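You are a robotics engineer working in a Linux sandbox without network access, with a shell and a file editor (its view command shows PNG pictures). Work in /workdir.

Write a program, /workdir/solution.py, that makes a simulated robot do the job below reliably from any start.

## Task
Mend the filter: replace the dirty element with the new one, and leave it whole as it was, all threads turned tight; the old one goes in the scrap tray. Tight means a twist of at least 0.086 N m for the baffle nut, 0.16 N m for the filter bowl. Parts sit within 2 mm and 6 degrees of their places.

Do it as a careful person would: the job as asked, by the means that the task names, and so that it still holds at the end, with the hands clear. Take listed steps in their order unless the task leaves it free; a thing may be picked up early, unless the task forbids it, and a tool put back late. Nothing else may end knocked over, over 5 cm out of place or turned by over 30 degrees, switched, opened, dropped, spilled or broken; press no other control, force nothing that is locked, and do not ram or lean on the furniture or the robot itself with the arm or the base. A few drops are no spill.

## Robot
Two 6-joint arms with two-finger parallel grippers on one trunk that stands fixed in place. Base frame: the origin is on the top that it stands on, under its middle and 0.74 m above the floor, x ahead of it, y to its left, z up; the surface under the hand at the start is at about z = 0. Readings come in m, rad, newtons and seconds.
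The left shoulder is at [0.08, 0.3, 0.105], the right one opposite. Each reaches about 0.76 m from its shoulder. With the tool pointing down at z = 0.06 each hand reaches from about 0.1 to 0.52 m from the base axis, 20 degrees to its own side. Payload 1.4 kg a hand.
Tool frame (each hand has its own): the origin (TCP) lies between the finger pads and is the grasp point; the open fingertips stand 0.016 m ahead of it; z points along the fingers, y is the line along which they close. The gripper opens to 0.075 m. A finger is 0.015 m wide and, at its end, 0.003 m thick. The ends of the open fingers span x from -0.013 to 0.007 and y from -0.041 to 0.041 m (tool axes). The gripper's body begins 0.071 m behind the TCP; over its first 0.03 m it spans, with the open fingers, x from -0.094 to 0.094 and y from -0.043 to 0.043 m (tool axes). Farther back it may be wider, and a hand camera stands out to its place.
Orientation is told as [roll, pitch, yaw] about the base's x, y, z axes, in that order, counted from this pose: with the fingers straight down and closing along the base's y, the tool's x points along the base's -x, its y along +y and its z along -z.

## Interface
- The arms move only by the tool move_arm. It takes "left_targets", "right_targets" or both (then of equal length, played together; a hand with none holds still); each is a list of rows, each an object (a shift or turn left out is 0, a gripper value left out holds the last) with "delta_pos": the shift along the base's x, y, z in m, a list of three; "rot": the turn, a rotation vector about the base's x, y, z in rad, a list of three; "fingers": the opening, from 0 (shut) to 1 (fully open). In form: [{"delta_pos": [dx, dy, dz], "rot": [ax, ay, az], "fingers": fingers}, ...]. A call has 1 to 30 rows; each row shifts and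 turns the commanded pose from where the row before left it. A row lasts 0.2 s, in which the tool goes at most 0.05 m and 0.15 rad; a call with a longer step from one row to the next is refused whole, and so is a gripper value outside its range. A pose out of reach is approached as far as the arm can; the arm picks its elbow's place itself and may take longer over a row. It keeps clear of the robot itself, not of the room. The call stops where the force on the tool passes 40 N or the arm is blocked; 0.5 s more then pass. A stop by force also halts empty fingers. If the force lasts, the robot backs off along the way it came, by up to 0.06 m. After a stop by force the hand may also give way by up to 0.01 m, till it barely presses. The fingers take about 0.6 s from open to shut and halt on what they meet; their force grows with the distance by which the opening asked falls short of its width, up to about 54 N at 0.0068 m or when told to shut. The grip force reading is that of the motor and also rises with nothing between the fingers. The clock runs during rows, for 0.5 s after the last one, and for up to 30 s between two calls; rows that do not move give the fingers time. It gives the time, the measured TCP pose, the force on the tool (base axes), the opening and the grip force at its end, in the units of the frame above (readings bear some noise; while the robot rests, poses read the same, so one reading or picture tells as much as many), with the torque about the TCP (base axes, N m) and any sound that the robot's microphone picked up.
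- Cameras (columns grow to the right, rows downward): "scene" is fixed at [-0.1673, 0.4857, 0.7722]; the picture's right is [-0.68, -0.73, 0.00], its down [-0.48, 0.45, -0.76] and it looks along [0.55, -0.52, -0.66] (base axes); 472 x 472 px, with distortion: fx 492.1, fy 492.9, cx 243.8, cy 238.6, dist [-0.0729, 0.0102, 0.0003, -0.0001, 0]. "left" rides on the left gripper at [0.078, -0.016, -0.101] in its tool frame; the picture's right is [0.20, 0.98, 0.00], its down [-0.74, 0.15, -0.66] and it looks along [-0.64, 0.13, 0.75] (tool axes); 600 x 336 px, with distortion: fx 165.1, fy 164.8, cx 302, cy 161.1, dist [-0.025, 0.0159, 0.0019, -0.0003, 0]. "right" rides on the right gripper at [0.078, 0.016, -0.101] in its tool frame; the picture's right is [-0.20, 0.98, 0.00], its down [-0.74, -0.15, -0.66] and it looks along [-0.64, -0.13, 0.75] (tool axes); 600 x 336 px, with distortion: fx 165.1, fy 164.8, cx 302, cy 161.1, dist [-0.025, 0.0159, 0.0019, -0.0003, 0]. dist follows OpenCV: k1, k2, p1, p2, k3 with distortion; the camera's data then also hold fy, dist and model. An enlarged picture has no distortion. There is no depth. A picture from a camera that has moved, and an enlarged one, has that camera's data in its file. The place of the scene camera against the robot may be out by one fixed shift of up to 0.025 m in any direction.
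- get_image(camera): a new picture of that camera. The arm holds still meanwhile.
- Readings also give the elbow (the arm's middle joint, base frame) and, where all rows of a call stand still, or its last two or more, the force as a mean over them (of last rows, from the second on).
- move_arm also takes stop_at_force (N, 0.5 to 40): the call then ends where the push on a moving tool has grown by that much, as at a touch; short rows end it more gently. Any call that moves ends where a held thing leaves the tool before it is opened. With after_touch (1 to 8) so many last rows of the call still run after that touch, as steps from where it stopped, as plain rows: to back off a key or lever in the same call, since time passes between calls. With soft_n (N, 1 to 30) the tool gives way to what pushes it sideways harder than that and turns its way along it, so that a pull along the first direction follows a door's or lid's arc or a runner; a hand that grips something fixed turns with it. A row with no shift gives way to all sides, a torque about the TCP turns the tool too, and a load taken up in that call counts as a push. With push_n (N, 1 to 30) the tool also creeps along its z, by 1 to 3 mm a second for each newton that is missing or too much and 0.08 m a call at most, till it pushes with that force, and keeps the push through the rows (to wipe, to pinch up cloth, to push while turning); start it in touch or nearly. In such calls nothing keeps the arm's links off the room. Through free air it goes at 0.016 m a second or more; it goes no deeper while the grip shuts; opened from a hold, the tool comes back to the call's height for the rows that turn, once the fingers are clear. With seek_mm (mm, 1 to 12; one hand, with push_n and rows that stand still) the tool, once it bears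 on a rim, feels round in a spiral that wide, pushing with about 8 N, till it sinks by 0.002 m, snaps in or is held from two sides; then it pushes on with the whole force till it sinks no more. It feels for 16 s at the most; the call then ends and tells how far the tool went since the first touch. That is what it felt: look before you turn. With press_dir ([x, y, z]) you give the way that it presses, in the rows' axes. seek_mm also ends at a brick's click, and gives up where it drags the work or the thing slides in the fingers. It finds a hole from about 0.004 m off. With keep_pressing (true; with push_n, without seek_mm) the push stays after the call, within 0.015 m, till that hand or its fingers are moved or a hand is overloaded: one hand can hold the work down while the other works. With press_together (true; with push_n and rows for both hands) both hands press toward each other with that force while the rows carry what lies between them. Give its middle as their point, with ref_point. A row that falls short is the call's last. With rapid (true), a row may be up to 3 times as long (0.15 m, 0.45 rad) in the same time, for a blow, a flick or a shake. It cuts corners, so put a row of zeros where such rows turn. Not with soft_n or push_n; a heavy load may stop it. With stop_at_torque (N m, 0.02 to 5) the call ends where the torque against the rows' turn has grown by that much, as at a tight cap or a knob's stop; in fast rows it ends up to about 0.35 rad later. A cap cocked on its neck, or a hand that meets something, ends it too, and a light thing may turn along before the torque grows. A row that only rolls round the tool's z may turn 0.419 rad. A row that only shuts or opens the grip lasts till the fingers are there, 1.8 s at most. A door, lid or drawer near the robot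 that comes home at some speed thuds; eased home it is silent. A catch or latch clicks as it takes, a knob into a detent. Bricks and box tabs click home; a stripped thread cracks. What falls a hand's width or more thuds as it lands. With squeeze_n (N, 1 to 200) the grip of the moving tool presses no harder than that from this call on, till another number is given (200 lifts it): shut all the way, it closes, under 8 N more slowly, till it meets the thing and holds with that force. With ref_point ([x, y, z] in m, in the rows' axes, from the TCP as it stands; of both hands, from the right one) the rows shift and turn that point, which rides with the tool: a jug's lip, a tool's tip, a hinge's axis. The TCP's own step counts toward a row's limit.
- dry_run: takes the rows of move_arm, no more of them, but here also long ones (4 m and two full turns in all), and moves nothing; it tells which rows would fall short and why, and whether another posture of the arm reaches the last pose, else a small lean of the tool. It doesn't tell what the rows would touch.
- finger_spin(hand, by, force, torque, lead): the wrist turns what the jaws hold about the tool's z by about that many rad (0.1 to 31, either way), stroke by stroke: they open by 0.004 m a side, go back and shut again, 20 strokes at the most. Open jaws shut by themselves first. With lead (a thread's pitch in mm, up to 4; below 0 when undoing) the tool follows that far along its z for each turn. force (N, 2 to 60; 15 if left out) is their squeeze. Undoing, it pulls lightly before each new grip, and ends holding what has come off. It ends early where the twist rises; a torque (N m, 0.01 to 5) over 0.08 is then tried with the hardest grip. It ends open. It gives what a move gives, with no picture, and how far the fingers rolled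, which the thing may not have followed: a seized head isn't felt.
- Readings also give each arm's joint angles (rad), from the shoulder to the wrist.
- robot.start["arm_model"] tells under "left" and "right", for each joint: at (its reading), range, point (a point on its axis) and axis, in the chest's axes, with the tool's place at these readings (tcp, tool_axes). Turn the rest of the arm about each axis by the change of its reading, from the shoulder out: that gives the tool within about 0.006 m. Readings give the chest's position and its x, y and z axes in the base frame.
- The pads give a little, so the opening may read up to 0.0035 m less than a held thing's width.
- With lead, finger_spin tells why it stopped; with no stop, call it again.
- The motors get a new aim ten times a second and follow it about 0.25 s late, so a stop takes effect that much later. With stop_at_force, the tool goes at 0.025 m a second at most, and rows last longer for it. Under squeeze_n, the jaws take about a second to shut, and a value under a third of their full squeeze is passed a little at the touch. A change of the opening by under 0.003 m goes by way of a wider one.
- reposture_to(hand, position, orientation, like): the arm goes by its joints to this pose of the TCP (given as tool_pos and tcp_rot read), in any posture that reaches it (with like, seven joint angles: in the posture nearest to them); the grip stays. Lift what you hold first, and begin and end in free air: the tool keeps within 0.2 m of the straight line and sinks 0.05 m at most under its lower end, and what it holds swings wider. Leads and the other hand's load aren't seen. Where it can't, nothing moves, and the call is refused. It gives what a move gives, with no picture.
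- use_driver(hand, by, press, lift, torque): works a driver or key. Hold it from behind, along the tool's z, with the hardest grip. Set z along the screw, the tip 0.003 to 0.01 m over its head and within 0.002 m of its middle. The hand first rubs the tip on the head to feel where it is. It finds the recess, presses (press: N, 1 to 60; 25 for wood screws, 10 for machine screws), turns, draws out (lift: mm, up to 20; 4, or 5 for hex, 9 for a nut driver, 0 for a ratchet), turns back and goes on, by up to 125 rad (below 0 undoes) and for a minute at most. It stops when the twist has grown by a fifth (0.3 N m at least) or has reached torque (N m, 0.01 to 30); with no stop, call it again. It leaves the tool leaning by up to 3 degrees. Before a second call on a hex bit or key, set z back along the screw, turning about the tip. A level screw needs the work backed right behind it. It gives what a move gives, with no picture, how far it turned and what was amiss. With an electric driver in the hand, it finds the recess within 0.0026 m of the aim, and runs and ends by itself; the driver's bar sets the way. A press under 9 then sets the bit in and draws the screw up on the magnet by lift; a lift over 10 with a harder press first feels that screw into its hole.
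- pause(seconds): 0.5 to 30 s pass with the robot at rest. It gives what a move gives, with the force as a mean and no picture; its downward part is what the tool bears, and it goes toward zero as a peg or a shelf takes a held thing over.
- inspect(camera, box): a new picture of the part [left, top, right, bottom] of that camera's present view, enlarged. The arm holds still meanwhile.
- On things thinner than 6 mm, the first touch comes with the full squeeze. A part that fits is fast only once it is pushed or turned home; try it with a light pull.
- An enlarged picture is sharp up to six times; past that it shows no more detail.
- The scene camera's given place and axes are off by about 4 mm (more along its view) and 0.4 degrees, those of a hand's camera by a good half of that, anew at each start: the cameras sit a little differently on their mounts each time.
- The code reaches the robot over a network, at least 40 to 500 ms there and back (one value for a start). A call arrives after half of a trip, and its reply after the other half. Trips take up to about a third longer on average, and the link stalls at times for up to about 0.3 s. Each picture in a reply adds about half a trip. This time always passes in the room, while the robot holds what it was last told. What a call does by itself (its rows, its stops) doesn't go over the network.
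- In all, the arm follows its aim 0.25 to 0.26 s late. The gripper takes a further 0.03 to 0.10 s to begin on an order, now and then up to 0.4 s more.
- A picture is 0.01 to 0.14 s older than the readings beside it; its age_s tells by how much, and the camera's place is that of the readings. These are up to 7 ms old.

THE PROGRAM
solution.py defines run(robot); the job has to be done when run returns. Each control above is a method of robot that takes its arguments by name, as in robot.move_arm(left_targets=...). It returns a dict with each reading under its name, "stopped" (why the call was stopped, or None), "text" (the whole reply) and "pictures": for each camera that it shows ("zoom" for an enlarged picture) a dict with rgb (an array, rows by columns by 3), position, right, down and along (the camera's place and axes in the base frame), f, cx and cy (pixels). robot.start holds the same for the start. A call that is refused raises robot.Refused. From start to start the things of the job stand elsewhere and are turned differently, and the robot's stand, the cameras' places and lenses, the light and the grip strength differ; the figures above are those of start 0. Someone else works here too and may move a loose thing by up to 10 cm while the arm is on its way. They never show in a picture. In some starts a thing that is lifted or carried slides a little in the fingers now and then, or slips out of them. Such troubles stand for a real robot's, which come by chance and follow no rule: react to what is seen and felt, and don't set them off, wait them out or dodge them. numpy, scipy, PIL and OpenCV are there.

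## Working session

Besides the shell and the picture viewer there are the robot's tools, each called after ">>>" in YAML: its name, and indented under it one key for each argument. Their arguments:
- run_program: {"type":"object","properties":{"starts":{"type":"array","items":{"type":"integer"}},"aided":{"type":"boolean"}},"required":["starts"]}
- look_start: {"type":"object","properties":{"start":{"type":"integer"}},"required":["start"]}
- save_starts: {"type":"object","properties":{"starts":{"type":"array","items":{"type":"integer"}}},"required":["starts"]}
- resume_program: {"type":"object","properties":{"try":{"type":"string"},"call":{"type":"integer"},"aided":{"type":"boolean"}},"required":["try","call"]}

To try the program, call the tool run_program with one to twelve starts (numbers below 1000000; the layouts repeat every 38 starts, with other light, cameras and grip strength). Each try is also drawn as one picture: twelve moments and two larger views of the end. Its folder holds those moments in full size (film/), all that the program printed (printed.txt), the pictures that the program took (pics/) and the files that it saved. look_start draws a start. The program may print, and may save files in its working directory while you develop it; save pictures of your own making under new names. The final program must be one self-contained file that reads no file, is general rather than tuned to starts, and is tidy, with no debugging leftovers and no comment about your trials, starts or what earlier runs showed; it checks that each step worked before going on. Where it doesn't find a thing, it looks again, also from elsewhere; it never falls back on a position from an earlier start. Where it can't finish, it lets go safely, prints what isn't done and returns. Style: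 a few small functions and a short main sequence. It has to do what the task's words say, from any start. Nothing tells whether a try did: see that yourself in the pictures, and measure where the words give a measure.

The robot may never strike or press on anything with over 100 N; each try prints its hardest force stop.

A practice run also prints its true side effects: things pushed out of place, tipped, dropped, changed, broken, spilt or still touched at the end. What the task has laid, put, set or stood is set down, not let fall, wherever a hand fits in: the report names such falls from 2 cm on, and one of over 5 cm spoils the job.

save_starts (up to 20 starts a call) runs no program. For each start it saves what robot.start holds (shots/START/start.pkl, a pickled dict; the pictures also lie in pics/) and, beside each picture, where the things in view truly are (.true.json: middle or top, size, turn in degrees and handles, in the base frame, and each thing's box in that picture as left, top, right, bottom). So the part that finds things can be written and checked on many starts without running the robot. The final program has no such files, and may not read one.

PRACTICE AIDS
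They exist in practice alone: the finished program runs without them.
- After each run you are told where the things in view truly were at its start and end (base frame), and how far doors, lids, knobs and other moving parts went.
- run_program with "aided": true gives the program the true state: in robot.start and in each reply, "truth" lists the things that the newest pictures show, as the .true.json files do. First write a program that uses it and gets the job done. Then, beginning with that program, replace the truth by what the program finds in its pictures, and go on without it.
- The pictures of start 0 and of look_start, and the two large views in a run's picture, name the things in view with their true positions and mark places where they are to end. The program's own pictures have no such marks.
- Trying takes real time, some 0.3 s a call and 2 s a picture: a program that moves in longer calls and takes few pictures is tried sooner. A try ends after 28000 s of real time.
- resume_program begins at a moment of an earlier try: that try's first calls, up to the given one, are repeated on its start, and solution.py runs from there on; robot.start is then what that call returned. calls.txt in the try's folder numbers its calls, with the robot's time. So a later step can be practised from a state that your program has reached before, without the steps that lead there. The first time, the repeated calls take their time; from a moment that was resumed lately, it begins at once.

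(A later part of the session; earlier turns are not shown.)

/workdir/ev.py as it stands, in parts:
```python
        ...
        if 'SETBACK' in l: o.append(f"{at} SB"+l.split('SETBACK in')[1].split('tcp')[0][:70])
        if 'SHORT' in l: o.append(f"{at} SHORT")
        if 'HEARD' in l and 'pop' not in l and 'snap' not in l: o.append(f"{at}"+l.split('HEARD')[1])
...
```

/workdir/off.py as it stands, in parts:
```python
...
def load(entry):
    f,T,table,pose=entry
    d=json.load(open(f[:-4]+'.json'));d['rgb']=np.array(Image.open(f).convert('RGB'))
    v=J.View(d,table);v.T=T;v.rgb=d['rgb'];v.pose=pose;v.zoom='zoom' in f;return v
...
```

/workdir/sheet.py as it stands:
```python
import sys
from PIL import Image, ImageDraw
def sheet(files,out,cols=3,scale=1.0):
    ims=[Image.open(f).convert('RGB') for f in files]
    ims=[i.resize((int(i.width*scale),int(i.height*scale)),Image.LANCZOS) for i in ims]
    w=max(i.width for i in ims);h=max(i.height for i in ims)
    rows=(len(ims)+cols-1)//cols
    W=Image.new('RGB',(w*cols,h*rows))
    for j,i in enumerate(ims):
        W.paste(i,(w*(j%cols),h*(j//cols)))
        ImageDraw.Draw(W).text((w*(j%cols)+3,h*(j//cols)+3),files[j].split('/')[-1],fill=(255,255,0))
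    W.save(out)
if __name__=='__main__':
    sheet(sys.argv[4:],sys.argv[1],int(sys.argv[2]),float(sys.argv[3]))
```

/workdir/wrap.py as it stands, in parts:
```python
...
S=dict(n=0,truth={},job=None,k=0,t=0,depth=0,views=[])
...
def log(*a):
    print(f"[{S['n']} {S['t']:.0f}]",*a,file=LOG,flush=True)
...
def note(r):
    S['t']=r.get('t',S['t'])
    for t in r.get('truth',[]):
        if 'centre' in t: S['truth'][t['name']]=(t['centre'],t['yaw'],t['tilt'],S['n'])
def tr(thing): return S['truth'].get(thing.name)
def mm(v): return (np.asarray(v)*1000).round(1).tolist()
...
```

>>> run_program:
  starts: [41,43,49,51,52,54,55,56,57,59,60,61]
  aided: true

```text
start 41: the program ran to its end; ended at 533 s after 352 calls; force stops 0; side effects: none; picture: runs/032_start41/film.png
truly, at the start (base frame, m): new element middle [0.253, -0.21, 0.014], turned 12.0 degrees; baffle nut middle [0.368, -0.325, 0.091], turned -90.0 degrees; filter bowl middle [0.368, -0.325, 0.086], turned -90.0 degrees; bowl guard middle [0.368, -0.325, 0.074], turned -90.0 degrees; dirty element middle [0.368, -0.325, 0.068], turned -90.0 degrees; scrap tray top [0.293, -0.433, 0.004], turned 117.0 degrees; air filter leaflet middle [0.571, -0.319, 0.133], turned -108.0 degrees; scrap tray middle [0.293, -0.433, 0.015], turned -63.0 degrees; red lens middle [0.298, 0.13, 0.029], turned 90.0 degrees; buzzer middle [0.418, 0.11, 0.014], turned 90.0 degrees; signal tower leaflet middle [0.637, 0.235, 0.133], turned -90.0 degrees; green lens middle [0.328, 0.045, 0.029], turned 90.0 degrees
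truly, at the end (base frame, m): new element middle [0.368, -0.325, 0.068], turned -9.0 degrees; baffle nut middle [0.368, -0.325, 0.091], turned -60.0 degrees; filter bowl middle [0.368, -0.325, 0.086], turned 56.0 degrees; bowl guard middle [0.368, -0.325, 0.074], turned -90.0 degrees; dirty element middle [0.296, -0.431, 0.018], turned -64.0 degrees; scrap tray top [0.293, -0.433, 0.004], turned 117.0 degrees; scrap tray middle [0.293, -0.433, 0.015], turned -63.0 degrees; red lens middle [0.298, 0.13, 0.029], turned 90.0 degrees; buzzer middle [0.418, 0.11, 0.014], turned 90.0 degrees; green lens middle [0.328, 0.045, 0.029], turned 90.0 degrees; air filter leaflet middle [0.571, -0.319, 0.133], turned -108.0 degrees; signal tower leaflet middle [0.637, 0.235, 0.133], turned -90.0 degrees
DONE t 532 calls 352

start 43: the program ran to its end; ended at 539 s after 348 calls; force stops 0; side effects: none; picture: runs/032_start43/film.png
truly, at the start (base frame, m): new element middle [0.279, -0.135, 0.014], turned 27.0 degrees; baffle nut middle [0.368, -0.225, 0.091], turned -90.0 degrees; filter bowl middle [0.368, -0.225, 0.086], turned -90.0 degrees; bowl guard middle [0.368, -0.225, 0.074], turned -90.0 degrees; scrap tray top [0.215, -0.22, 0.004], turned -93.0 degrees; buzzer middle [0.418, 0.21, 0.014], turned 90.0 degrees; red lens middle [0.298, 0.23, 0.029], turned 90.0 degrees; air filter leaflet middle [0.567, -0.323, 0.133], turned -72.0 degrees; green lens middle [0.328, 0.145, 0.029], turned 90.0 degrees; scrap tray middle [0.215, -0.22, 0.015], turned 87.0 degrees; signal tower leaflet middle [0.637, 0.335, 0.133], turned -90.0 degrees
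truly, at the end (base frame, m): new element middle [0.368, -0.225, 0.068], turned 3.0 degrees; baffle nut middle [0.368, -0.225, 0.091], turned -70.0 degrees; filter bowl middle [0.368, -0.225, 0.086], turned 56.0 degrees; bowl guard middle [0.368, -0.225, 0.074], turned -90.0 degrees; dirty element middle [0.212, -0.22, 0.018], turned -107.0 degrees; scrap tray top [0.215, -0.22, 0.004], turned -93.0 degrees; red lens middle [0.298, 0.23, 0.029], turned 90.0 degrees; scrap tray middle [0.215, -0.22, 0.015], turned 87.0 degrees; green lens middle [0.328, 0.145, 0.029], turned 90.0 degrees; buzzer middle [0.418, 0.21, 0.014], turned 90.0 degrees; air filter leaflet middle [0.567, -0.323, 0.133], turned -72.0 degrees; signal tower leaflet middle [0.637, 0.335, 0.133], turned -90.0 degrees
DONE t 539 calls 348

start 49: the program ran to its end; ended at 535 s after 354 calls; force stops 0; side effects: none; picture: runs/032_start49/film.png
truly, at the start (base frame, m): new element middle [0.209, -0.253, 0.014], turned -58.0 degrees; baffle nut middle [0.268, -0.375, 0.091], turned -90.0 degrees; filter bowl middle [0.268, -0.375, 0.086], turned -90.0 degrees; bowl guard middle [0.268, -0.375, 0.074], turned -90.0 degrees; dirty element middle [0.268, -0.375, 0.068], turned -90.0 degrees; scrap tray top [0.186, -0.456, 0.004], turned -62.0 degrees; air filter leaflet middle [0.446, -0.37, 0.133], turned -80.0 degrees; signal tower leaflet middle [0.537, 0.185, 0.133], turned -90.0 degrees; scrap tray middle [0.186, -0.456, 0.015], turned 118.0 degrees; buzzer middle [0.318, 0.06, 0.014], turned 90.0 degrees; red lens middle [0.198, 0.08, 0.029], turned 90.0 degrees; green lens middle [0.228, -0.005, 0.029], turned 90.0 degrees
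truly, at the end (base frame, m): new element middle [0.268, -0.375, 0.068], turned -154.0 degrees; baffle nut middle [0.268, -0.375, 0.091], turned -66.0 degrees; filter bowl middle [0.268, -0.375, 0.086], turned 58.0 degrees; bowl guard middle [0.268, -0.375, 0.074], turned -85.0 degrees; dirty element middle [0.186, -0.458, 0.018], turned -37.0 degrees; scrap tray top [0.186, -0.457, 0.004], turned -62.0 degrees; air filter leaflet middle [0.451, -0.364, 0.133], turned -82.0 degrees; scrap tray middle [0.186, -0.457, 0.015], turned 118.0 degrees; buzzer middle [0.318, 0.06, 0.014], turned 90.0 degrees; signal tower leaflet middle [0.537, 0.185, 0.133], turned -90.0 degrees; green lens middle [0.228, -0.005, 0.029], turned 90.0 degrees
DONE t 534 calls 354

start 51: the program ran to its end; ended at 601 s after 387 calls; force stops 0; side effects: none; picture: runs/032_start51/film.png
truly, at the start (base frame, m): new element middle [0.152, 0.061, 0.014], turned 144.0 degrees; baffle nut middle [0.318, 0.025, 0.091], turned -90.0 degrees; filter bowl middle [0.318, 0.025, 0.086], turned -90.0 degrees; bowl guard middle [0.318, 0.025, 0.074], turned -90.0 degrees; scrap tray top [0.223, -0.107, 0.004], turned 129.0 degrees; green lens middle [0.278, 0.395, 0.029], turned 90.0 degrees; buzzer middle [0.368, 0.46, 0.014], turned 90.0 degrees; red lens middle [0.248, 0.48, 0.029], turned 90.0 degrees; scrap tray middle [0.223, -0.107, 0.015], turned -51.0 degrees; air filter leaflet middle [0.564, -0.062, 0.133], turned -91.0 degrees; signal tower leaflet middle [0.587, 0.585, 0.133], turned -90.0 degrees
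truly, at the end (base frame, m): new element middle [0.318, 0.025, 0.068], turned -137.0 degrees; baffle nut middle [0.318, 0.025, 0.091], turned -58.0 degrees; filter bowl middle [0.318, 0.025, 0.086], turned 57.0 degrees; bowl guard middle [0.318, 0.025, 0.074], turned -91.0 degrees; dirty element middle [0.22, -0.11, 0.018], turned -180.0 degrees; scrap tray top [0.223, -0.107, 0.004], turned 129.0 degrees; green lens middle [0.278, 0.395, 0.029], turned 90.0 degrees; red lens middle [0.248, 0.48, 0.029], turned 90.0 degrees; scrap tray middle [0.223, -0.107, 0.015], turned -51.0 degrees; air filter leaflet middle [0.564, -0.062, 0.133], turned -91.0 degrees; signal tower leaflet middle [0.587, 0.585, 0.133], turned -90.0 degrees
DONE t 600 calls 387

start 52: the program ran to its end; ended at 561 s after 379 calls; force stops 0; side effects: none; picture: runs/032_start52/film.png
truly, at the start (base frame, m): new element middle [0.193, 0.085, 0.014], turned -23.0 degrees; baffle nut middle [0.268, 0.075, 0.091], turned -90.0 degrees; filter bowl middle [0.268, 0.075, 0.086], turned -90.0 degrees; bowl guard middle [0.268, 0.075, 0.074], turned -90.0 degrees; dirty element middle [0.268, 0.075, 0.068], turned -90.0 degrees; scrap tray top [0.196, -0.049, 0.004], turned -8.0 degrees; air filter leaflet middle [0.511, 0.159, 0.133], turned -88.0 degrees; green lens middle [0.228, 0.445, 0.029], turned 90.0 degrees; buzzer middle [0.318, 0.51, 0.014], turned 90.0 degrees; red lens middle [0.198, 0.53, 0.029], turned 90.0 degrees; scrap tray middle [0.196, -0.049, 0.015], turned 172.0 degrees; signal tower leaflet middle [0.537, 0.635, 0.133], turned -90.0 degrees
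truly, at the end (base frame, m): new element middle [0.268, 0.075, 0.068], turned -55.0 degrees; baffle nut middle [0.268, 0.075, 0.091], turned -63.0 degrees; filter bowl middle [0.268, 0.075, 0.086], turned 55.0 degrees; bowl guard middle [0.268, 0.075, 0.074], turned -87.0 degrees; dirty element middle [0.192, -0.061, 0.018], turned -148.0 degrees; scrap tray top [0.196, -0.049, 0.004], turned -8.0 degrees; green lens middle [0.228, 0.445, 0.029], turned 90.0 degrees; buzzer middle [0.318, 0.51, 0.014], turned 90.0 degrees; red lens middle [0.198, 0.53, 0.029], turned 90.0 degrees; air filter leaflet middle [0.511, 0.159, 0.133], turned -88.0 degrees; scrap tray middle [0.196, -0.049, 0.015], turned 172.0 degrees; signal tower leaflet middle [0.537, 0.635, 0.133], turned -90.0 degrees
DONE t 561 calls 379

start 54: the program ran to its end; ended at 101 s after 67 calls; force stops 0; side effects: none; picture: runs/032_start54/film.png
truly, at the start (base frame, m): new element middle [0.269, -0.206, 0.014], turned 83.0 degrees; baffle nut middle [0.318, -0.325, 0.091], turned -90.0 degrees; filter bowl middle [0.318, -0.325, 0.086], turned -90.0 degrees; bowl guard middle [0.318, -0.325, 0.074], turned -90.0 degrees; dirty element middle [0.318, -0.325, 0.068], turned -90.0 degrees; scrap tray top [0.328, -0.431, 0.004], turned 81.0 degrees; air filter leaflet middle [0.526, -0.389, 0.133], turned -80.0 degrees; scrap tray middle [0.328, -0.431, 0.015], turned -99.0 degrees; signal tower leaflet middle [0.587, 0.235, 0.133], turned -90.0 degrees; buzzer middle [0.368, 0.11, 0.014], turned 90.0 degrees; red lens middle [0.248, 0.13, 0.029], turned 90.0 degrees; green lens middle [0.278, 0.045, 0.029], turned 90.0 degrees
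truly, at the end (base frame, m): new element middle [0.269, -0.206, 0.014], turned 83.0 degrees; baffle nut middle [0.318, -0.325, 0.091], turned -90.0 degrees; filter bowl middle [0.318, -0.325, 0.086], turned -90.0 degrees; bowl guard middle [0.318, -0.325, 0.074], turned -90.0 degrees; dirty element middle [0.318, -0.325, 0.068], turned -90.0 degrees; scrap tray top [0.328, -0.431, 0.004], turned 81.0 degrees; red lens middle [0.248, 0.13, 0.029], turned 90.0 degrees; green lens middle [0.278, 0.045, 0.029], turned 90.0 degrees; scrap tray middle [0.328, -0.431, 0.015], turned -99.0 degrees; buzzer middle [0.368, 0.11, 0.014], turned 90.0 degrees; air filter leaflet middle [0.526, -0.389, 0.133], turned -80.0 degrees
FAILED Setback('the filter is not to be seen') t 99 call 67

start 55: the program ran to its end; ended at 549 s after 377 calls; force stops 0; side effects: none; picture: runs/032_start55/film.png
truly, at the start (base frame, m): new element middle [0.374, 0.102, 0.014], turned 51.0 degrees; baffle nut middle [0.268, 0.075, 0.091], turned -90.0 degrees; filter bowl middle [0.268, 0.075, 0.086], turned -90.0 degrees; bowl guard middle [0.268, 0.075, 0.074], turned -90.0 degrees; dirty element middle [0.268, 0.075, 0.068], turned -90.0 degrees; scrap tray top [0.26, -0.061, 0.004], turned -4.0 degrees; green lens middle [0.228, 0.445, 0.029], turned 90.0 degrees; buzzer middle [0.318, 0.51, 0.014], turned 90.0 degrees; air filter leaflet middle [0.517, 0.052, 0.133], turned -88.0 degrees; scrap tray middle [0.26, -0.061, 0.015], turned 176.0 degrees; red lens middle [0.198, 0.53, 0.029], turned 90.0 degrees; signal tower leaflet middle [0.537, 0.635, 0.133], turned -90.0 degrees
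truly, at the end (base frame, m): new element middle [0.268, 0.075, 0.068], turned 78.0 degrees; baffle nut middle [0.268, 0.075, 0.091], turned -61.0 degrees; filter bowl middle [0.268, 0.075, 0.086], turned 58.0 degrees; bowl guard middle [0.268, 0.075, 0.074], turned -90.0 degrees; dirty element middle [0.26, -0.071, 0.018], turned -131.0 degrees; scrap tray top [0.26, -0.061, 0.004], turned -4.0 degrees; green lens middle [0.228, 0.445, 0.029], turned 90.0 degrees; buzzer middle [0.318, 0.51, 0.014], turned 90.0 degrees; red lens middle [0.198, 0.53, 0.029], turned 90.0 degrees; scrap tray middle [0.26, -0.061, 0.015], turned 176.0 degrees; air filter leaflet middle [0.517, 0.052, 0.133], turned -88.0 degrees; signal tower leaflet middle [0.537, 0.635, 0.133], turned -90.0 degrees
DONE t 549 calls 377

start 56: the program ran to its end; ended at 626 s after 396 calls; force stops 0; side effects: none; picture: runs/032_start56/film.png
truly, at the start (base frame, m): new element middle [0.176, 0.067, 0.014], turned -140.0 degrees; baffle nut middle [0.268, 0.075, 0.091], turned -90.0 degrees; filter bowl middle [0.268, 0.075, 0.086], turned -90.0 degrees; bowl guard middle [0.268, 0.075, 0.074], turned -90.0 degrees; dirty element middle [0.268, 0.075, 0.068], turned -90.0 degrees; scrap tray top [0.176, -0.055, 0.004], turned 68.0 degrees; green lens middle [0.228, 0.445, 0.029], turned 90.0 degrees; buzzer middle [0.318, 0.51, 0.014], turned 90.0 degrees; air filter leaflet middle [0.448, -0.002, 0.133], turned -85.0 degrees; scrap tray middle [0.176, -0.055, 0.015], turned -112.0 degrees; signal tower leaflet middle [0.537, 0.635, 0.133], turned -90.0 degrees
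truly, at the end (base frame, m): new element middle [0.268, 0.075, 0.068], turned -107.0 degrees; baffle nut middle [0.268, 0.075, 0.091], turned -78.0 degrees; filter bowl middle [0.268, 0.075, 0.086], turned 40.0 degrees; bowl guard middle [0.268, 0.075, 0.074], turned -89.0 degrees; dirty element middle [0.182, -0.054, 0.018], turned -99.0 degrees; scrap tray top [0.176, -0.055, 0.004], turned 68.0 degrees; green lens middle [0.228, 0.445, 0.029], turned 90.0 degrees; air filter leaflet middle [0.432, -0.094, 0.133], turned -84.0 degrees; red lens middle [0.198, 0.53, 0.029], turned 90.0 degrees; scrap tray middle [0.176, -0.055, 0.015], turned -112.0 degrees; signal tower leaflet middle [0.537, 0.635, 0.133], turned -90.0 degrees
DONE t 626 calls 396

start 57: the program ran to its end; ended at 579 s after 372 calls; force stops 0; side effects: none; picture: runs/032_start57/film.png
truly, at the start (base frame, m): new element middle [0.367, 0.162, 0.014], turned 31.0 degrees; baffle nut middle [0.368, 0.075, 0.091], turned -90.0 degrees; filter bowl middle [0.368, 0.075, 0.086], turned -90.0 degrees; bowl guard middle [0.368, 0.075, 0.074], turned -90.0 degrees; dirty element middle [0.368, 0.075, 0.068], turned -90.0 degrees; scrap tray top [0.25, -0.09, 0.004], turned 118.0 degrees; green lens middle [0.328, 0.445, 0.029], turned 90.0 degrees; air filter leaflet middle [0.525, 0.129, 0.133], turned -94.0 degrees; buzzer middle [0.418, 0.51, 0.014], turned 90.0 degrees; red lens middle [0.298, 0.53, 0.029], turned 90.0 degrees; scrap tray middle [0.25, -0.09, 0.015], turned -62.0 degrees; signal tower leaflet middle [0.637, 0.635, 0.133], turned -90.0 degrees
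truly, at the end (base frame, m): new element middle [0.368, 0.075, 0.068], turned 71.0 degrees; baffle nut middle [0.368, 0.075, 0.091], turned -61.0 degrees; filter bowl middle [0.368, 0.075, 0.086], turned 79.0 degrees; bowl guard middle [0.368, 0.075, 0.074], turned -91.0 degrees; dirty element middle [0.25, -0.091, 0.018], turned 156.0 degrees; scrap tray top [0.25, -0.09, 0.004], turned 118.0 degrees; green lens middle [0.328, 0.445, 0.029], turned 90.0 degrees; scrap tray middle [0.25, -0.09, 0.015], turned -62.0 degrees; red lens middle [0.298, 0.53, 0.029], turned 90.0 degrees; buzzer middle [0.418, 0.51, 0.014], turned 90.0 degrees; air filter leaflet middle [0.525, 0.129, 0.133], turned -94.0 degrees
DONE t 578 calls 372

start 59: the program ran to its end; ended at 555 s after 356 calls; force stops 0; side effects: none; picture: runs/032_start59/film.png
truly, at the start (base frame, m): new element middle [0.308, -0.168, 0.014], turned -39.0 degrees; baffle nut middle [0.268, -0.275, 0.091], turned -90.0 degrees; filter bowl middle [0.268, -0.275, 0.086], turned -90.0 degrees; bowl guard middle [0.268, -0.275, 0.074], turned -90.0 degrees; dirty element middle [0.268, -0.275, 0.068], turned -90.0 degrees; scrap tray top [0.351, -0.457, 0.004], turned 85.0 degrees; signal tower leaflet middle [0.537, 0.285, 0.133], turned -90.0 degrees; buzzer middle [0.318, 0.16, 0.014], turned 90.0 degrees; scrap tray middle [0.351, -0.457, 0.015], turned -95.0 degrees; air filter leaflet middle [0.471, -0.167, 0.133], turned -94.0 degrees; green lens middle [0.228, 0.095, 0.029], turned 90.0 degrees
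truly, at the end (base frame, m): new element middle [0.268, -0.275, 0.068], turned -60.0 degrees; baffle nut middle [0.268, -0.275, 0.091], turned -56.0 degrees; filter bowl middle [0.268, -0.275, 0.086], turned 56.0 degrees; bowl guard middle [0.268, -0.275, 0.074], turned -90.0 degrees; dirty element middle [0.35, -0.458, 0.018], turned -126.0 degrees; scrap tray top [0.351, -0.457, 0.004], turned 85.0 degrees; red lens middle [0.198, 0.18, 0.029], turned 90.0 degrees; buzzer middle [0.318, 0.16, 0.014], turned 90.0 degrees; scrap tray middle [0.351, -0.457, 0.015], turned -95.0 degrees; green lens middle [0.228, 0.095, 0.029], turned 90.0 degrees; air filter leaflet middle [0.471, -0.167, 0.133], turned -94.0 degrees; signal tower leaflet middle [0.537, 0.285, 0.133], turned -90.0 degrees
DONE t 555 calls 356

start 60: the program ran to its end; ended at 176 s after 145 calls; force stops 0; side effects: wj bowl is still touched; picture: runs/032_start60/film.png
truly, at the start (base frame, m): new element middle [0.149, 0.055, 0.014], turned 67.0 degrees; baffle nut middle [0.368, 0.075, 0.091], turned -90.0 degrees; filter bowl middle [0.368, 0.075, 0.086], turned -90.0 degrees; bowl guard middle [0.368, 0.075, 0.074], turned -90.0 degrees; dirty element middle [0.368, 0.075, 0.068], turned -90.0 degrees; scrap tray top [0.301, -0.101, 0.004], turned 61.0 degrees; green lens middle [0.328, 0.445, 0.029], turned 90.0 degrees; buzzer middle [0.418, 0.51, 0.014], turned 90.0 degrees; scrap tray middle [0.301, -0.101, 0.015], turned -119.0 degrees; red lens middle [0.298, 0.53, 0.029], turned 90.0 degrees; air filter leaflet middle [0.56, 0.029, 0.133], turned -106.0 degrees; signal tower leaflet middle [0.637, 0.635, 0.133], turned -90.0 degrees
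truly, at the end (base frame, m): new element middle [0.149, 0.055, 0.014], turned 67.0 degrees; baffle nut middle [0.368, 0.075, 0.091], turned -90.0 degrees; filter bowl middle [0.196, 0.47, 0.042], turned 35.0 degrees; bowl guard middle [0.408, 0.191, 0.03], turned -71.0 degrees; dirty element middle [0.368, 0.075, 0.068], turned -90.0 degrees; scrap tray top [0.301, -0.101, 0.004], turned 61.0 degrees; red lens middle [0.298, 0.53, 0.029], turned 90.0 degrees; green lens middle [0.328, 0.445, 0.029], turned 90.0 degrees; buzzer middle [0.418, 0.51, 0.014], turned 90.0 degrees; scrap tray middle [0.301, -0.101, 0.015], turned -119.0 degrees
Setback with the filter bowl: something lies under the filter bowl
Setback with the filter bowl: something lies under the filter bowl
Setback with the filter bowl: something lies under the filter bowl
Setback with the filter bowl: something lies under the filter bowl
Setback with the filter bowl: something lies under the filter bowl
Setback with the filter bowl: something lies under the filter bowl
FAILED Setback('too many setbacks with the filter bowl') t 176 call 145

start 61: the program ran to its end; ended at 599 s after 359 calls; force stops 0; side effects: none; picture: runs/032_start61/film.png
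truly, at the start (base frame, m): new element middle [0.276, -0.464, 0.014], turned -5.0 degrees; baffle nut middle [0.268, -0.325, 0.091], turned -90.0 degrees; filter bowl middle [0.268, -0.325, 0.086], turned -90.0 degrees; bowl guard middle [0.268, -0.325, 0.074], turned -90.0 degrees; dirty element middle [0.268, -0.325, 0.068], turned -90.0 degrees; scrap tray top [0.162, -0.455, 0.004], turned 94.0 degrees; air filter leaflet middle [0.483, -0.277, 0.133], turned -92.0 degrees; signal tower leaflet middle [0.537, 0.235, 0.133], turned -90.0 degrees; buzzer middle [0.318, 0.11, 0.014], turned 90.0 degrees; red lens middle [0.198, 0.13, 0.029], turned 90.0 degrees; green lens middle [0.228, 0.045, 0.029], turned 90.0 degrees; scrap tray middle [0.162, -0.455, 0.015], turned -86.0 degrees
truly, at the end (base frame, m): new element middle [0.269, -0.325, 0.068], turned 26.0 degrees; baffle nut middle [0.268, -0.325, 0.091], turned -58.0 degrees; filter bowl middle [0.268, -0.325, 0.086], turned 59.0 degrees; bowl guard middle [0.268, -0.325, 0.074], turned -53.0 degrees; dirty element middle [0.16, -0.456, 0.018], turned -79.0 degrees; scrap tray top [0.162, -0.456, 0.004], turned 94.0 degrees; red lens middle [0.198, 0.13, 0.029], turned 90.0 degrees; air filter leaflet middle [0.483, -0.277, 0.133], turned -92.0 degrees; scrap tray middle [0.162, -0.456, 0.015], turned -86.0 degrees; buzzer middle [0.318, 0.11, 0.014], turned 90.0 degrees; green lens middle [0.228, 0.045, 0.029], turned 90.0 degrees; signal tower leaflet middle [0.537, 0.235, 0.133], turned -90.0 degrees
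DONE t 599 calls 359
```

```bash
cd /workdir; python ev.py 032 | cut -c1-400; echo; cat runs/032_start54/log.txt | cut -c1-200 | head -60
```

```text
start41 DONE t 532 calls 352 sv 42 tw [0.33, 0.69] [0.57, 0.52, 0.64] | 
start43 DONE t 539 calls 348 sv 49 tw [0.3, 0.42] [0.55, 0.64, 0.65] | 
start49 DONE t 534 calls 354 sv 43 tw [0.35, 0.47] [0.52, 0.65, 0.68] | 
start51 DONE t 600 calls 387 sv 65 tw [0.26, 0.52] [0.42, 0.5, 0.67] | s5@236 moved new element 68 | s5@238 moved new element 28
start52 DONE t 561 calls 379 sv 73 tw [0.26, 0.43] [0.49, 0.67, 0.69] | s7@331 slid 4 | s8@369 slid 5
start54 FAILED Setback('the filter is not to be seen') t 99 call 67 sv 0 tw [] [] | 
start55 DONE t 549 calls 377 sv 64 tw [0.28, 0.66] [0.46, 0.54, 0.66] | 
start56 DONE t 626 calls 396 sv 73 tw [0.36, 0.65] [0.45, 0.5, 0.6] | 
start57 DONE t 578 calls 372 sv 47 tw [0.3, 0.66] [0.48, 0.49, 0.66] | s7@297 moved filter bowl 87
start59 DONE t 555 calls 356 sv 49 tw [0.25, 0.67] [0.55, 0.56, 0.63] | 
start60 FAILED Setback('too many setbacks with the filter bowl') t 1 sv 60 tw [] [0.48] | s2@115 SB set_down something lies under the filter bowl  | s2@121 SB set_down something lies under the filter bowl  | s2@127 SB set_down something lies under the filter bowl  | s2@133 SB set_down something lies under the filter bowl  | s2@139 SB set_down something lies under the filter bowl  | s2@145 SB set_d
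start61 DONE t 599 calls 359 sv 47 tw [0.28, 0.62] [0.59, 0.59, 0.67] | s8@336 moved bowl guard 58

[0 0] === STEP 0 find the filter, the new element and the scrap tray
[5 6]   fit sight_filter 0.14 d [-12.7, 7.1, -28.3] [0.4, 1.1, -8.3]
[6 6]   fit sight_filter 0.08 d [-19.0, -11.8, -1.2] [1.0, 0.4, -5.9]
[9 11]   fit sight_filter 0.50 d [37.9, 8.0, -32.8] [-3.3, 5.9, -15.5]
[9 11]   fit calibrate 0.46 d [0.8, 0.9, -32.7] [-3.0, 4.7, 0.8]
[12 16]   fit sight_filter 0.20 d [5.1, -14.9, -9.4] [0.9, -0.1, 1.2]
[13 16]   fit sight_filter 0.10 d [-8.2, 23.2, -0.2] [2.0, 2.2, 2.3]
[14 16]   fit sight_filter 0.14 d [-10.9, -12.7, -13.0] [-0.1, 0.8, 11.6]
[17 22]   fit sight_filter 0.75 d [12.6, -2.1, 18.0] [0.8, 5.3, 1.2]
[17 22]   fit calibrate 0.35 d [7.2, 0.3, 2.0] [-0.3, 0.4, 0.6]
[20 27]   fit sight_filter 0.09 d [3.9, -13.6, -15.5] [-1.2, -0.3, -2.1]
[23 32]   fit sight_filter 0.84 d [8.7, -7.2, 16.3] [-0.2, 5.7, 1.1]
[23 32]   fit calibrate 0.24 d [-0.2, -5.7, -0.1] [-0.6, 1.3, -0.2]
[26 36]   fit sight_filter 0.25 d [-9.1, -9.2, 10.8] [0.3, 1.1, 1.3]
[27 36]   fit sight_filter 0.23 d [5.7, 25.0, -4.9] [0.3, 2.5, 9.0]
[28 36]   fit sight_filter 0.14 d [14.5, -16.9, 4.2] [1.2, 0.3, -0.1]
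[31 41]   fit sight_filter 0.26 d [16.7, -10.8, -8.8] [-1.6, -1.5, -14.1]
[32 41]   fit sight_filter 0.39 d [3.1, 13.1, 4.2] [1.2, -4.3, 7.9]
[33 41]   fit sight_filter 0.19 d [-4.7, -18.5, -10.6] [0.3, 2.2, 14.0]
[36 49]   fit sight_filter 0.21 d [-10.7, 16.5, -20.2] [-1.7, -0.9, 0.1]
[39 54]   fit sight_filter 0.52 d [52.8, 21.4, -13.1] [-1.2, 1.2, -12.1]
[39 54]   fit calibrate 0.35 d [-13.3, -5.7, -4.0] [-0.0, -0.4, -0.9]
[42 60]   fit sight_filter 0.15 d [-4.8, -8.7, 1.8] [-0.6, -1.3, -1.5]
[43 60]   fit sight_filter 0.15 d [-12.6, -7.0, -19.1] [-0.6, -0.0, 0.2]
[46 65]   fit sight_filter 0.24 d [0.2, 20.5, -8.8] [0.6, 0.6, 8.4]
[47 65]   fit sight_filter 0.23 d [12.1, -2.4, -7.8] [-0.1, 2.3, 10.2]
[48 65]   fit sight_filter 0.14 d [3.9, 14.2, 0.1] [1.3, 0.4, 7.1]
[53 77]   fit sight_filter 0.77 d [10.2, 0.1, 11.3] [-4.7, 4.1, 1.3]
[53 77]   fit calibrate 0.21 d [-1.1, -21.7, 2.6] [1.0, 0.1, -0.3]
[56 81]   fit sight_filter 0.15 d [16.2, -11.4, -7.5] [-0.0, 1.6, -3.3]
[59 86]   fit sight_filter 0.16 d [7.5, 12.4, 20.5] [-0.4, 1.0, 4.7]
[60 86]   fit sight_filter 0.79 d [19.7, -0.6, 3.7] [-6.2, 2.3, 1.4]
[60 86]   fit calibrate 0.24 d [1.9, -6.7, 0.5] [-0.1, 0.2, -0.2]
[63 93]   fit sight_filter 0.70 d [-12.8, 27.6, 22.0] [-2.3, 1.2, -1.2]
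[63 93]   fit calibrate 0.68 d [-0.1, 0.4, 22.2] [-2.3, 1.1, 0.0]
[66 99]   fit sight_filter 0.21 d [28.9, 0.6, 16.9] [-0.3, -0.2, 13.2]
[67 99]   fit sight_filter 0.22 d [-1.8, -13.6, -4.3] [-0.5, -0.6, 18.5]
[67 99] Traceback (most recent call last):
  File "/workdir/wrap.py", line 109, in go
    act();draw_map(j,'map.png')
    ~~~^^
  File "/workdir/job.py", line 834, in survey
    self.arm = arm = self.choose_arm()
                     ~~~~~~~~~~~~~~~^^
  File "/workdir/job.py", line 821, in choose_arm
    raise Setback("the filter is not to be seen")
job.Setback: the filter is not to be seen
```

```bash
cd /workdir; grep -n "" runs/032_start60/log.txt | sed -n '/STEP 1/,$p' | cut -c1-220 | grep -v "stroke\|comes_off" | head -50
```

```text
56:[60 59] === STEP 1 take off the bowl guard
57:[62 62] travel  tcp [379.0, 77.7, 155.7] roll 0.00 lean 17 gap 0.0749 F [-6.0, 2.7, -3.9] Mz -0.01 
58:[63 62]   fit calibrate 0.71 d [1.2, -0.1, -0.8] [0.3, 0.4, 0.2]
59:[66 67] grip bowl guard  tcp [374.0, 77.7, 87.1] roll -0.00 lean 17 gap 0.0509 F [1.2, -1.4, 0.6] Mz 0.01 foot-axis [0.0, 0.0, 44.0] 
60:[67 70]   HEARD : pop
61:[67 70] take_off bowl guard  tcp [374.4, 76.9, 178.3] roll -0.00 lean 18 gap 0.0509 F [-5.6, 6.1, -6.2] Mz -0.06 foot-axis [0.6, -1.1, 135.2] 
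62:[70 73] travel  tcp [418.2, 200.6, 83.9] roll 0.35 lean 17 gap 0.0509 F [4.1, -1.4, 2.0] Mz 0.0 foot-axis [44.2, 123.8, 40.8] 
63:[81 83] let_go  tcp [415.7, 194.2, 95.0] roll 0.33 lean 18 gap 0.0749 F [-0.6, 0.6, -2.7] Mz -0.03 
64:[82 83]   fit measure 0.72 d [-3.9, -3.7, 1.1] [0.4, 0.2, 0.0]
65:[82 83] measure bowl guard True  est [415.1, 193.9, 29.6] lean 0.0 true ([0.408, 0.191, 0.03], -71.0, 0, 82)
66:[82 83] set_down  tcp [415.7, 194.2, 95.0] roll 0.33 lean 18 gap 0.0749 F [-0.6, 0.6, -2.7] Mz -0.03 
67:[82 83] === STEP 2 unscrew the filter bowl
68:[84 88] travel  tcp [381.6, 77.1, 155.8] roll -1.90 lean 1 gap 0.0695 F [1.7, 1.2, 1.0] Mz 0.01 
69:[85 88]   fit calibrate 0.48 d [0.9, -0.8, 1.8] [0.2, 0.3, -0.1]
70:[88 93] grip filter bowl  tcp [377.7, 78.7, 82.1] roll -1.90 lean 0 gap 0.0429 F [-0.7, 2.1, 0.2] Mz -0.06 foot-axis [0.0, 0.0, 44.0] 
74:[95 106] grip filter bowl  tcp [376.8, 78.1, 78.9] roll -1.91 lean 0 gap 0.0433 F [0.3, 0.4, -1.0] Mz 0.09 foot-axis [-0.0, -0.0, 45.5] 
78:[101 118] grip filter bowl  tcp [378.2, 79.1, 80.1] roll -1.90 lean 1 gap 0.0433 F [3.0, -2.1, -0.2] Mz 0.04 foot-axis [-0.0, -0.0, 47.0] 
82:[107 130] grip filter bowl  tcp [378.0, 78.9, 83.3] roll -1.91 lean 1 gap 0.0429 F [1.6, -1.6, -0.1] Mz 0.0 foot-axis [0.0, 0.0, 48.5] 
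85:[110 136] take_off filter bowl  tcp [377.0, 74.9, 140.1] roll 1.90 lean 0 gap 0.0429 F [2.2, -1.0, -1.1] Mz 0.02 foot-axis [0.5, -0.9, 105.3] 
86:[113 141] travel  tcp [278.1, 157.3, 79.6] roll 0.04 lean 1 gap 0.0429 F [-0.6, 0.1, 2.2] Mz 0.0 foot-axis [-96.7, 78.2, 44.8] 
87:[115 144] SETBACK in set_down something lies under the filter bowl tcp [277.8, 158.8, 66.0] roll 0.05 lean 3 gap 0.0433 F [-0.6, -2.2, 23.4] Mz -0.17 foot-axis [-96.5, 78.9, 31.4]
88:[119 147] travel  tcp [254.9, 45.8, 68.8] roll -0.29 lean 2 gap 0.0429 F [0.3, -0.7, 6.1] Mz -0.04 foot-axis [-120.6, -32.6, 34.0] 
89:[121 150] SETBACK in set_down something lies under the filter bowl tcp [255.8, 46.6, 66.9] roll -0.30 lean 1 gap 0.0429 F [1.3, -2.0, 20.9] Mz 0.0 foot-axis [-119.7, -32.6, 32.1]
90:[125 153] travel  tcp [206.6, -43.0, 69.7] roll -0.57 lean 2 gap 0.0429 F [2.3, -3.1, 4.8] Mz -0.04 foot-axis [-169.0, -123.2, 35.0] 
91:[127 156] SETBACK in set_down something lies under the filter bowl tcp [204.5, -43.4, 67.3] roll -0.57 lean 3 gap 0.0429 F [4.3, -2.7, 20.1] Mz -0.04 foot-axis [-170.0, -124.5, 32.7]
92:[131 161] travel  tcp [331.1, 285.0, 67.1] roll 0.55 lean 3 gap 0.0429 F [0.2, -1.0, 7.7] Mz -0.01 foot-axis [-45.1, 206.9, 32.3] 
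93:[133 163] SETBACK in set_down something lies under the filter bowl tcp [328.8, 280.9, 64.5] roll 0.54 lean 2 gap 0.0429 F [-4.0, 1.7, 20.1] Mz -0.02 foot-axis [-46.8, 203.3, 29.7]
94:[137 167] travel  tcp [290.7, 358.0, 66.8] roll 0.88 lean 2 gap 0.0429 F [1.8, -0.5, 7.0] Mz 0.02 foot-axis [-83.1, 280.8, 32.1] 
95:[139 169] SETBACK in set_down something lies under the filter bowl tcp [288.4, 359.0, 63.1] roll 0.88 lean 3 gap 0.0429 F [2.8, -2.7, 24.3] Mz 0.0 foot-axis [-84.3, 281.7, 28.4]
96:[143 173] travel  tcp [206.3, 481.4, 69.0] roll 1.45 lean 4 gap 0.0429 F [2.1, 1.0, 7.1] Mz 0.06 foot-axis [-170.7, 403.5, 34.1] 
97:[145 176] SETBACK in set_down something lies under the filter bowl tcp [205.9, 474.8, 64.5] roll 1.46 lean 2 gap 0.0429 F [-4.1, 3.2, 24.3] Mz -0.09 foot-axis [-171.0, 398.5, 29.7]
98:[145 176] Traceback (most recent call last):
99:  File "/workdir/wrap.py", line 109, in go
100:    act();draw_map(j,'map.png')
101:    ~~~^^
102:  File "/workdir/job.py", line 1229, in <lambda>
103:    ("unscrew the filter bowl", lambda: job.move(BOWL, job.park)),
104:                                        ~~~~~~~~^^^^^^^^^^^^^^^^
105:  File "/workdir/job.py", line 1213, in move
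106:    raise Setback(f"too many setbacks with the {part.name}")
107:job.Setback: too many setbacks with the filter bowl
108:
```

```bash
cd /workdir; ls runs/032_start54/ov | head -40 | tr '\n' ' '; python sheet.py /tmp/s.png 3 0.5 runs/032_start54/ov/{005_sight_filter,009_sight_filter,009_calibrate1,017_sight_filter,017_calibrate1,063_sight_filter}.jpg; ls runs/032_start60/film; python - <<'E'
import re,glob
# first-sighting scores over the runs
for f in sorted(glob.glob('/workdir/runs/029*/log.txt')+glob.glob('/workdir/runs/032*/log.txt')):
    t=open(f).read().split('=== STEP 1')[0]
    print(f[14:26],' '.join(f"{m[0][0]}{m[1]}" for m in re.findall(r'fit (sight_filter|calibrate) ([\d.]+)',t))[:170])
E
```

```text
005_sight_filter.jpg 006_sight_filter.jpg 009_calibrate1.jpg 009_sight_filter.jpg 012_sight_filter.jpg 013_sight_filter.jpg 014_sight_filter.jpg 017_calibrate1.jpg 017_sight_filter.jpg 020_sight_filter.jpg 023_calibrate1.jpg 023_sight_filter.jpg 026_sight_filter.jpg 027_sight_filter.jpg 028_sight_filter.jpg 031_sight_filter.jpg 032_sight_filter.jpg 033_sight_filter.jpg 036_sight_filter.jpg 039_calibrate1.jpg 039_sight_filter.jpg 042_sight_filter.jpg 043_sight_filter.jpg 046_sight_filter.jpg 047_sight_filter.jpg 048_sight_filter.jpg 053_calibrate1.jpg 053_sight_filter.jpg 056_sight_filter.jpg 059_sight_filter.jpg 060_calibrate1.jpg 060_sight_filter.jpg 063_calibrate1.jpg 063_sight_filter.jpg 066_sight_filter.jpg 067_sight_filter.jpg 00_0s.png
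01_13s.png
02_32s.png
03_45s.png
04_56s.png
05_75s.png
06_88s.png
07_104s.png
08_118s.png
09_134s.png
10_161s.png
11_176s.png
029_start38/ s0.75 c0.75 s0.75 c0.72 c0.77 c0.81 c0.74 c0.75 c0.73 c0.61 c0.75
029_start40/ s0.59 c0.59 s0.48 s0.17 s0.11 s0.18 s0.12 s0.76 c0.77 c0.77 c0.69 c0.72 c0.80 c0.69 c0.72 c0.47
029_start42/ s0.69 c0.64 s0.83 c0.77 c0.81 c0.80 c0.77 c0.74 c0.63 c0.69 c0.76
029_start44/ s0.70 c0.71 s0.74 c0.74 c0.76 c0.79 c0.67 c0.73 c0.67 c0.71 c0.71
029_start45/ s0.81 c0.81 s0.67 c0.68 c0.81 c0.76 c0.79 c0.73 c0.76 c0.74 c0.78
029_start46/ s0.80 c0.80 s0.72 c0.70 c0.76 c0.79 c0.80 c0.78 c0.78 c0.76 c0.82
029_start47/ s0.13 s0.81 c0.86 c0.86 c0.83 c0.78 c0.80 c0.57 c0.79 c0.61 c0.74
029_start48/ s0.57 c0.55 s0.52 c0.50 c0.76 c0.76 c0.78 c0.69 c0.68 c0.72 c0.56
029_start50/ s0.10 s0.28 s0.82 c0.82 c0.79 c0.80 c0.79 c0.76 c0.65 c0.59 c0.76 c0.80
029_start53/ s0.12 s0.19 s0.77 c0.76 c0.72 c0.74 c0.62 c0.74 c0.63 c0.74 c0.61 c0.72
029_start58/ s0.15 s0.75 c0.75 c0.80 c0.73 c0.69 c0.77 c0.71 c0.67 c0.71 c0.77
029_start63/ s0.67 c0.67 s0.53 c0.56 c0.72 c0.81 c0.74 c0.76 c0.66 c0.67 c0.67
032_start41/ s0.12 s0.74 c0.74 c0.70 c0.77 c0.66 c0.69 c0.62 c0.61 c0.64 c0.60
032_start43/ s0.17 s0.11 s0.15 s0.77 c0.77 c0.86 c0.71 c0.75 c0.71 c0.61 c0.74 c0.28 c0.75
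032_start49/ s0.09 s0.31 s0.81 c0.80 c0.84 c0.78 c0.76 c0.70 c0.40 c0.63 c0.67 c0.65 c0.75
032_start51/ s0.53 c0.54 s0.57 c0.55 c0.81 c0.81 c0.76 c0.67 c0.74 c0.76 c0.64
032_start52/ s0.16 s0.24 s0.29 s0.31 s0.19 s0.80 c0.81 s0.18 s0.20 c0.83 c0.80 c0.79 c0.77 c0.86 c0.79 c0.24
032_start54/ s0.14 s0.08 s0.50 c0.46 s0.20 s0.10 s0.14 s0.75 c0.35 s0.09 s0.84 c0.24 s0.25 s0.23 s0.14 s0.26 s0.39 s0.19 s0.21 s0.52 c0.35 s0.15 s0.15 s0.24 s0.23 s0.14 s0.77 c0.21 s0
032_start55/ s0.26 s0.18 s0.23 s0.19 s0.79 c0.80 s0.16 s0.19 c0.73 c0.78 c0.79 c0.64 c0.77 c0.73 c0.25
032_start56/ s0.24 s0.18 s0.21 s0.17 s0.78 c0.77 s0.16 s0.19 c0.78 c0.77 c0.73 c0.68 c0.82 c0.69 c0.21
032_start57/ s0.68 c0.68 s0.54 c0.54 c0.73 c0.77 c0.73 c0.79 c0.74 c0.70 c0.67
032_start59/ s0.11 s0.21 s0.10 s0.73 c0.73 c0.84 c0.78 c0.77 c0.74 c0.65 c0.78 c0.63 c0.72
032_start60/ s0.73 c0.73 s0.76 c0.68 c0.70 c0.78 c0.74 c0.73 c0.79 c0.73 c0.76
032_start61/ s0.14 s0.88 c0.88 c0.84 c0.78 c0.80 c0.72 c0.75 c0.71 c0.83 c0.82
```

View /tmp/s.png

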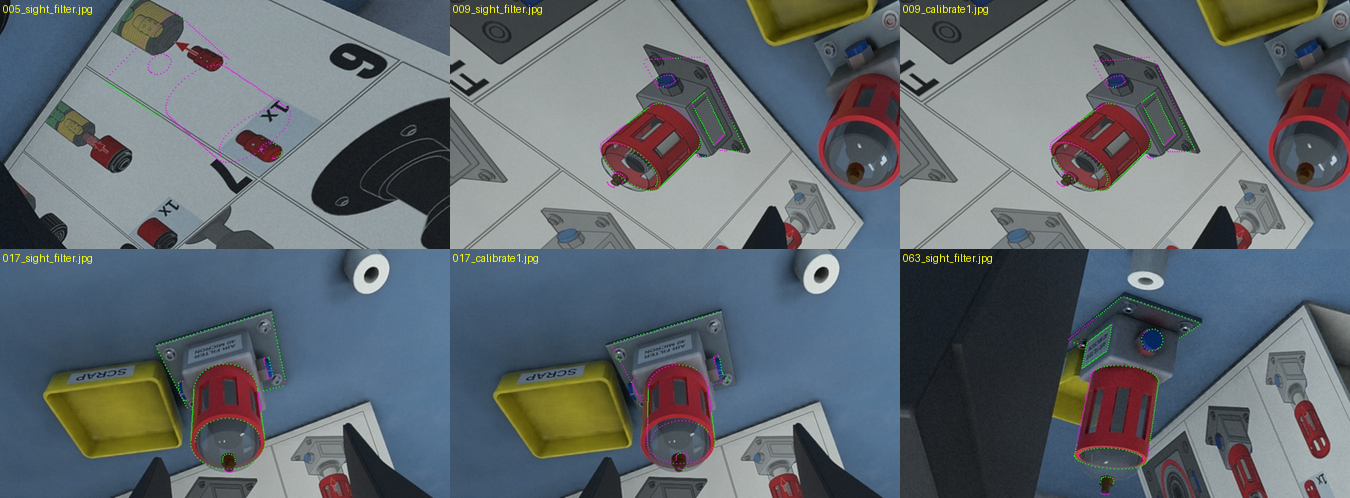

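```bash
cd /workdir; ls runs/032_start49/pics | head -8; ls runs/032_start49/film; python sheet.py /tmp/s.png 4 0.55 runs/032_start60/film/{09,10}*.png runs/032_start49/film/{00,11}*.png runs/032_start56/film/{00,03,07,11}*.png; python -c "
from PIL import Image; print(Image.open('/tmp/s.png').size)"
```

```text
000_left.json
000_left.png
000_right.json
000_right.png
000_scene.json
000_scene.png
005_left.json
005_left.png
00_0s.png
01_27s.png
02_50s.png
03_80s.png
04_104s.png
05_131s.png
06_165s.png
07_216s.png
08_269s.png
09_353s.png
10_441s.png
11_535s.png
(1408, 440)
```

View /tmp/s.png

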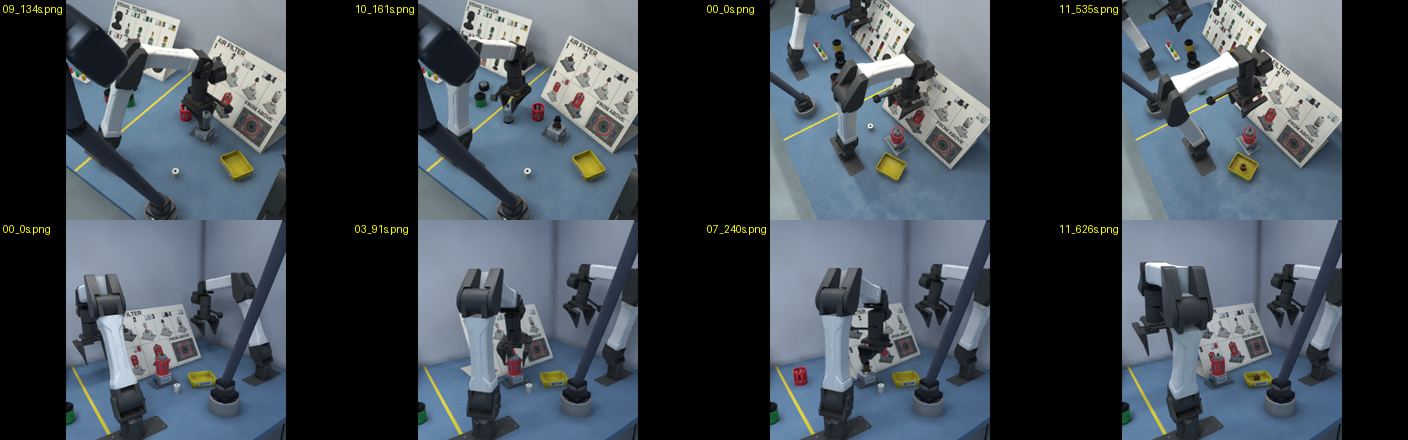

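```bash
cd /workdir; python - <<'E'
s=open('wrap.py').read()
s=s.replace("""        if 'centre' in t: S['truth']""","""        o=S['truth'].get(t['name'])
        if 'centre' in t and o and t['name'] not in ('bowl guard','filter bowl','baffle nut','dirty element','new element') and np.linalg.norm(np.subtract(o[0],t['centre']))>0.0025:
            log('  BYSTANDER',t['name'],mm(np.subtract(t['centre'],o[0])),'since',o[3])
        if 'centre' in t: S['truth']""")
open('wrap.py','w').write(s)
s=open('ev.py').read()
s=s.replace("        if 'SHORT' in l","        if 'BYSTANDER' in l: o.append(f\"{at}\"+l.split('BYSTANDER')[1])\n        if 'STOP' in l and 'torque' not in l: o.append(f\"{at}\"+l.split('STOP')[1][:70])\n        if 'SHORT' in l")
open('ev.py','w').write(s)
E
python - <<'E'
import json,glob
d=json.load(open('/workdir/runs/032_start49/pics/000_right.json'));print(d)
E
grep -h "travel\|STEP" runs/032_start49/log.txt | cut -c1-150 | head -40; sed -n 1,12p runs/032_start49/calls.txt
```

```text
{'position': [0.2299, -0.2797, 0.2269], 'right': [0.2044, 0.9789, 0.0043], 'down': [0.7414, -0.1576, 0.6523], 'along': [0.6392, -0.1302, -0.7579], 'f': 165.1, 'cx': 302.0, 'cy': 161.1, 'fy': 164.8, 'dist': [-0.025, 0.0159, 0.0019, -0.0003, 0], 'model': 'radial', 'age_s': 0.056}
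[0 0] === STEP 0 find the filter, the new element and the scrap tray
[39 46] travel  tcp [270.2, -344.7, 195.0] roll 1.79 lean 6 gap 0.075 F [1.8, 0.5, 2.4] Mz -0.01 
[41 49] travel  tcp [233.9, -302.3, 186.4] roll 0.39 lean 5 gap 0.075 F [-0.1, -0.9, -2.2] Mz 0.08 
[43 49] === STEP 1 take off the bowl guard
[45 51] travel  tcp [245.0, -373.1, 156.4] roll 0.02 lean 18 gap 0.075 F [3.4, -0.4, 3.5] Mz 0.05 
[52 61] travel  tcp [257.7, -558.4, 89.6] roll -0.51 lean 17 gap 0.0513 F [-1.1, 1.5, 0.4] Mz 0.03 foot-axis [13.7, -183.5, 47.5] 
[62 69] === STEP 2 unscrew the filter bowl
[64 73] travel  tcp [245.2, -373.3, 152.8] roll -1.91 lean 1 gap 0.0688 F [1.7, -3.7, 2.6] Mz 0.07 
[92 123] travel  tcp [298.6, -41.9, 77.5] roll 1.20 lean 1 gap 0.0431 F [4.7, 4.1, 0.6] Mz -0.02 foot-axis [52.4, 335.3, 43.6] 
[104 133] === STEP 3 unscrew the baffle nut
[106 139] travel  tcp [243.0, -378.5, 127.4] roll -1.90 lean 1 gap 0.0452 F [3.3, -1.0, 2.2] Mz 0.06 
[181 264] travel  tcp [159.9, -140.9, 67.5] roll 1.40 lean 0 gap 0.0188 F [-1.1, -2.0, 1.1] Mz 0.01 foot-axis [-87.1, 234.8, 43.6] 
[193 273] === STEP 4 put the dirty element in the scrap tray
[195 277] travel  tcp [243.8, -374.6, 113.8] roll 0.00 lean 17 gap 0.0488 F [3.8, -1.2, 3.0] Mz 0.05 
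[201 286] travel  tcp [161.3, -462.4, 69.8] roll 0.90 lean 18 gap 0.0232 F [-1.0, 0.2, 2.6] Mz 0.0 foot-axis [-82.8, -86.1, 46.9] 
[214 295] === STEP 5 put on the new element
[216 299] travel  tcp [187.2, -254.3, 66.4] roll 1.63 lean 17 gap 0.0492 F [1.4, -1.4, 2.3] Mz 0.01 
[222 307] travel  tcp [244.4, -374.3, 121.9] roll 0.00 lean 17 gap 0.0234 F [-0.2, 1.6, 1.5] Mz 0.06 foot-axis [0.1, 0.0, 98.9] 
[234 316] === STEP 6 screw the baffle nut tight
[236 320] travel  tcp [154.6, -138.3, 53.0] roll 1.41 lean 1 gap 0.0454 F [1.0, -0.5, 2.2] Mz -0.02 
[243 328] travel  tcp [248.6, -373.6, 127.6] roll 1.91 lean 1 gap 0.019 F [1.9, 1.2, 1.8] Mz -0.02 foot-axis [2.3, 1.8, 103.6] 
[295 447] === STEP 7 screw the filter bowl tight
[297 453] travel  tcp [301.9, -40.2, 120.9] roll 1.20 lean 1 gap 0.069 F [1.0, 0.0, 2.9] Mz -0.02 
[304 463] travel  tcp [246.5, -375.1, 143.7] roll 1.90 lean 0 gap 0.0431 F [3.8, 0.9, 3.2] Mz -0.05 foot-axis [0.4, 2.1, 109.7] 
[334 512] === STEP 8 put on the bowl guard
[336 515] travel  tcp [258.2, -556.7, 102.9] roll -0.53 lean 18 gap 0.075 F [0.6, -0.2, 2.6] Mz 0.06 
[342 522] travel  tcp [243.6, -374.7, 181.2] roll -0.02 lean 17 gap 0.0511 F [1.5, -3.1, 3.3] Mz 0.09 foot-axis [-0.9, -0.6, 137.2] 
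[354 534] travel  tcp [235.1, -302.5, 190.8] roll 0.38 lean 6 gap 0.075 F [-1.9, -1.6, -3.8] Mz -0.03 
1 1.2 s move_arm
2 2.3 s move_arm
3 5.3 s move_arm
4 5.3 s get_image
5 5.5 s inspect
6 8.9 s move_arm
7 8.9 s get_image
8 9.1 s inspect
9 9.6 s inspect
10 13.0 s move_arm
11 13.1 s inspect
12 16.7 s move_arm
```

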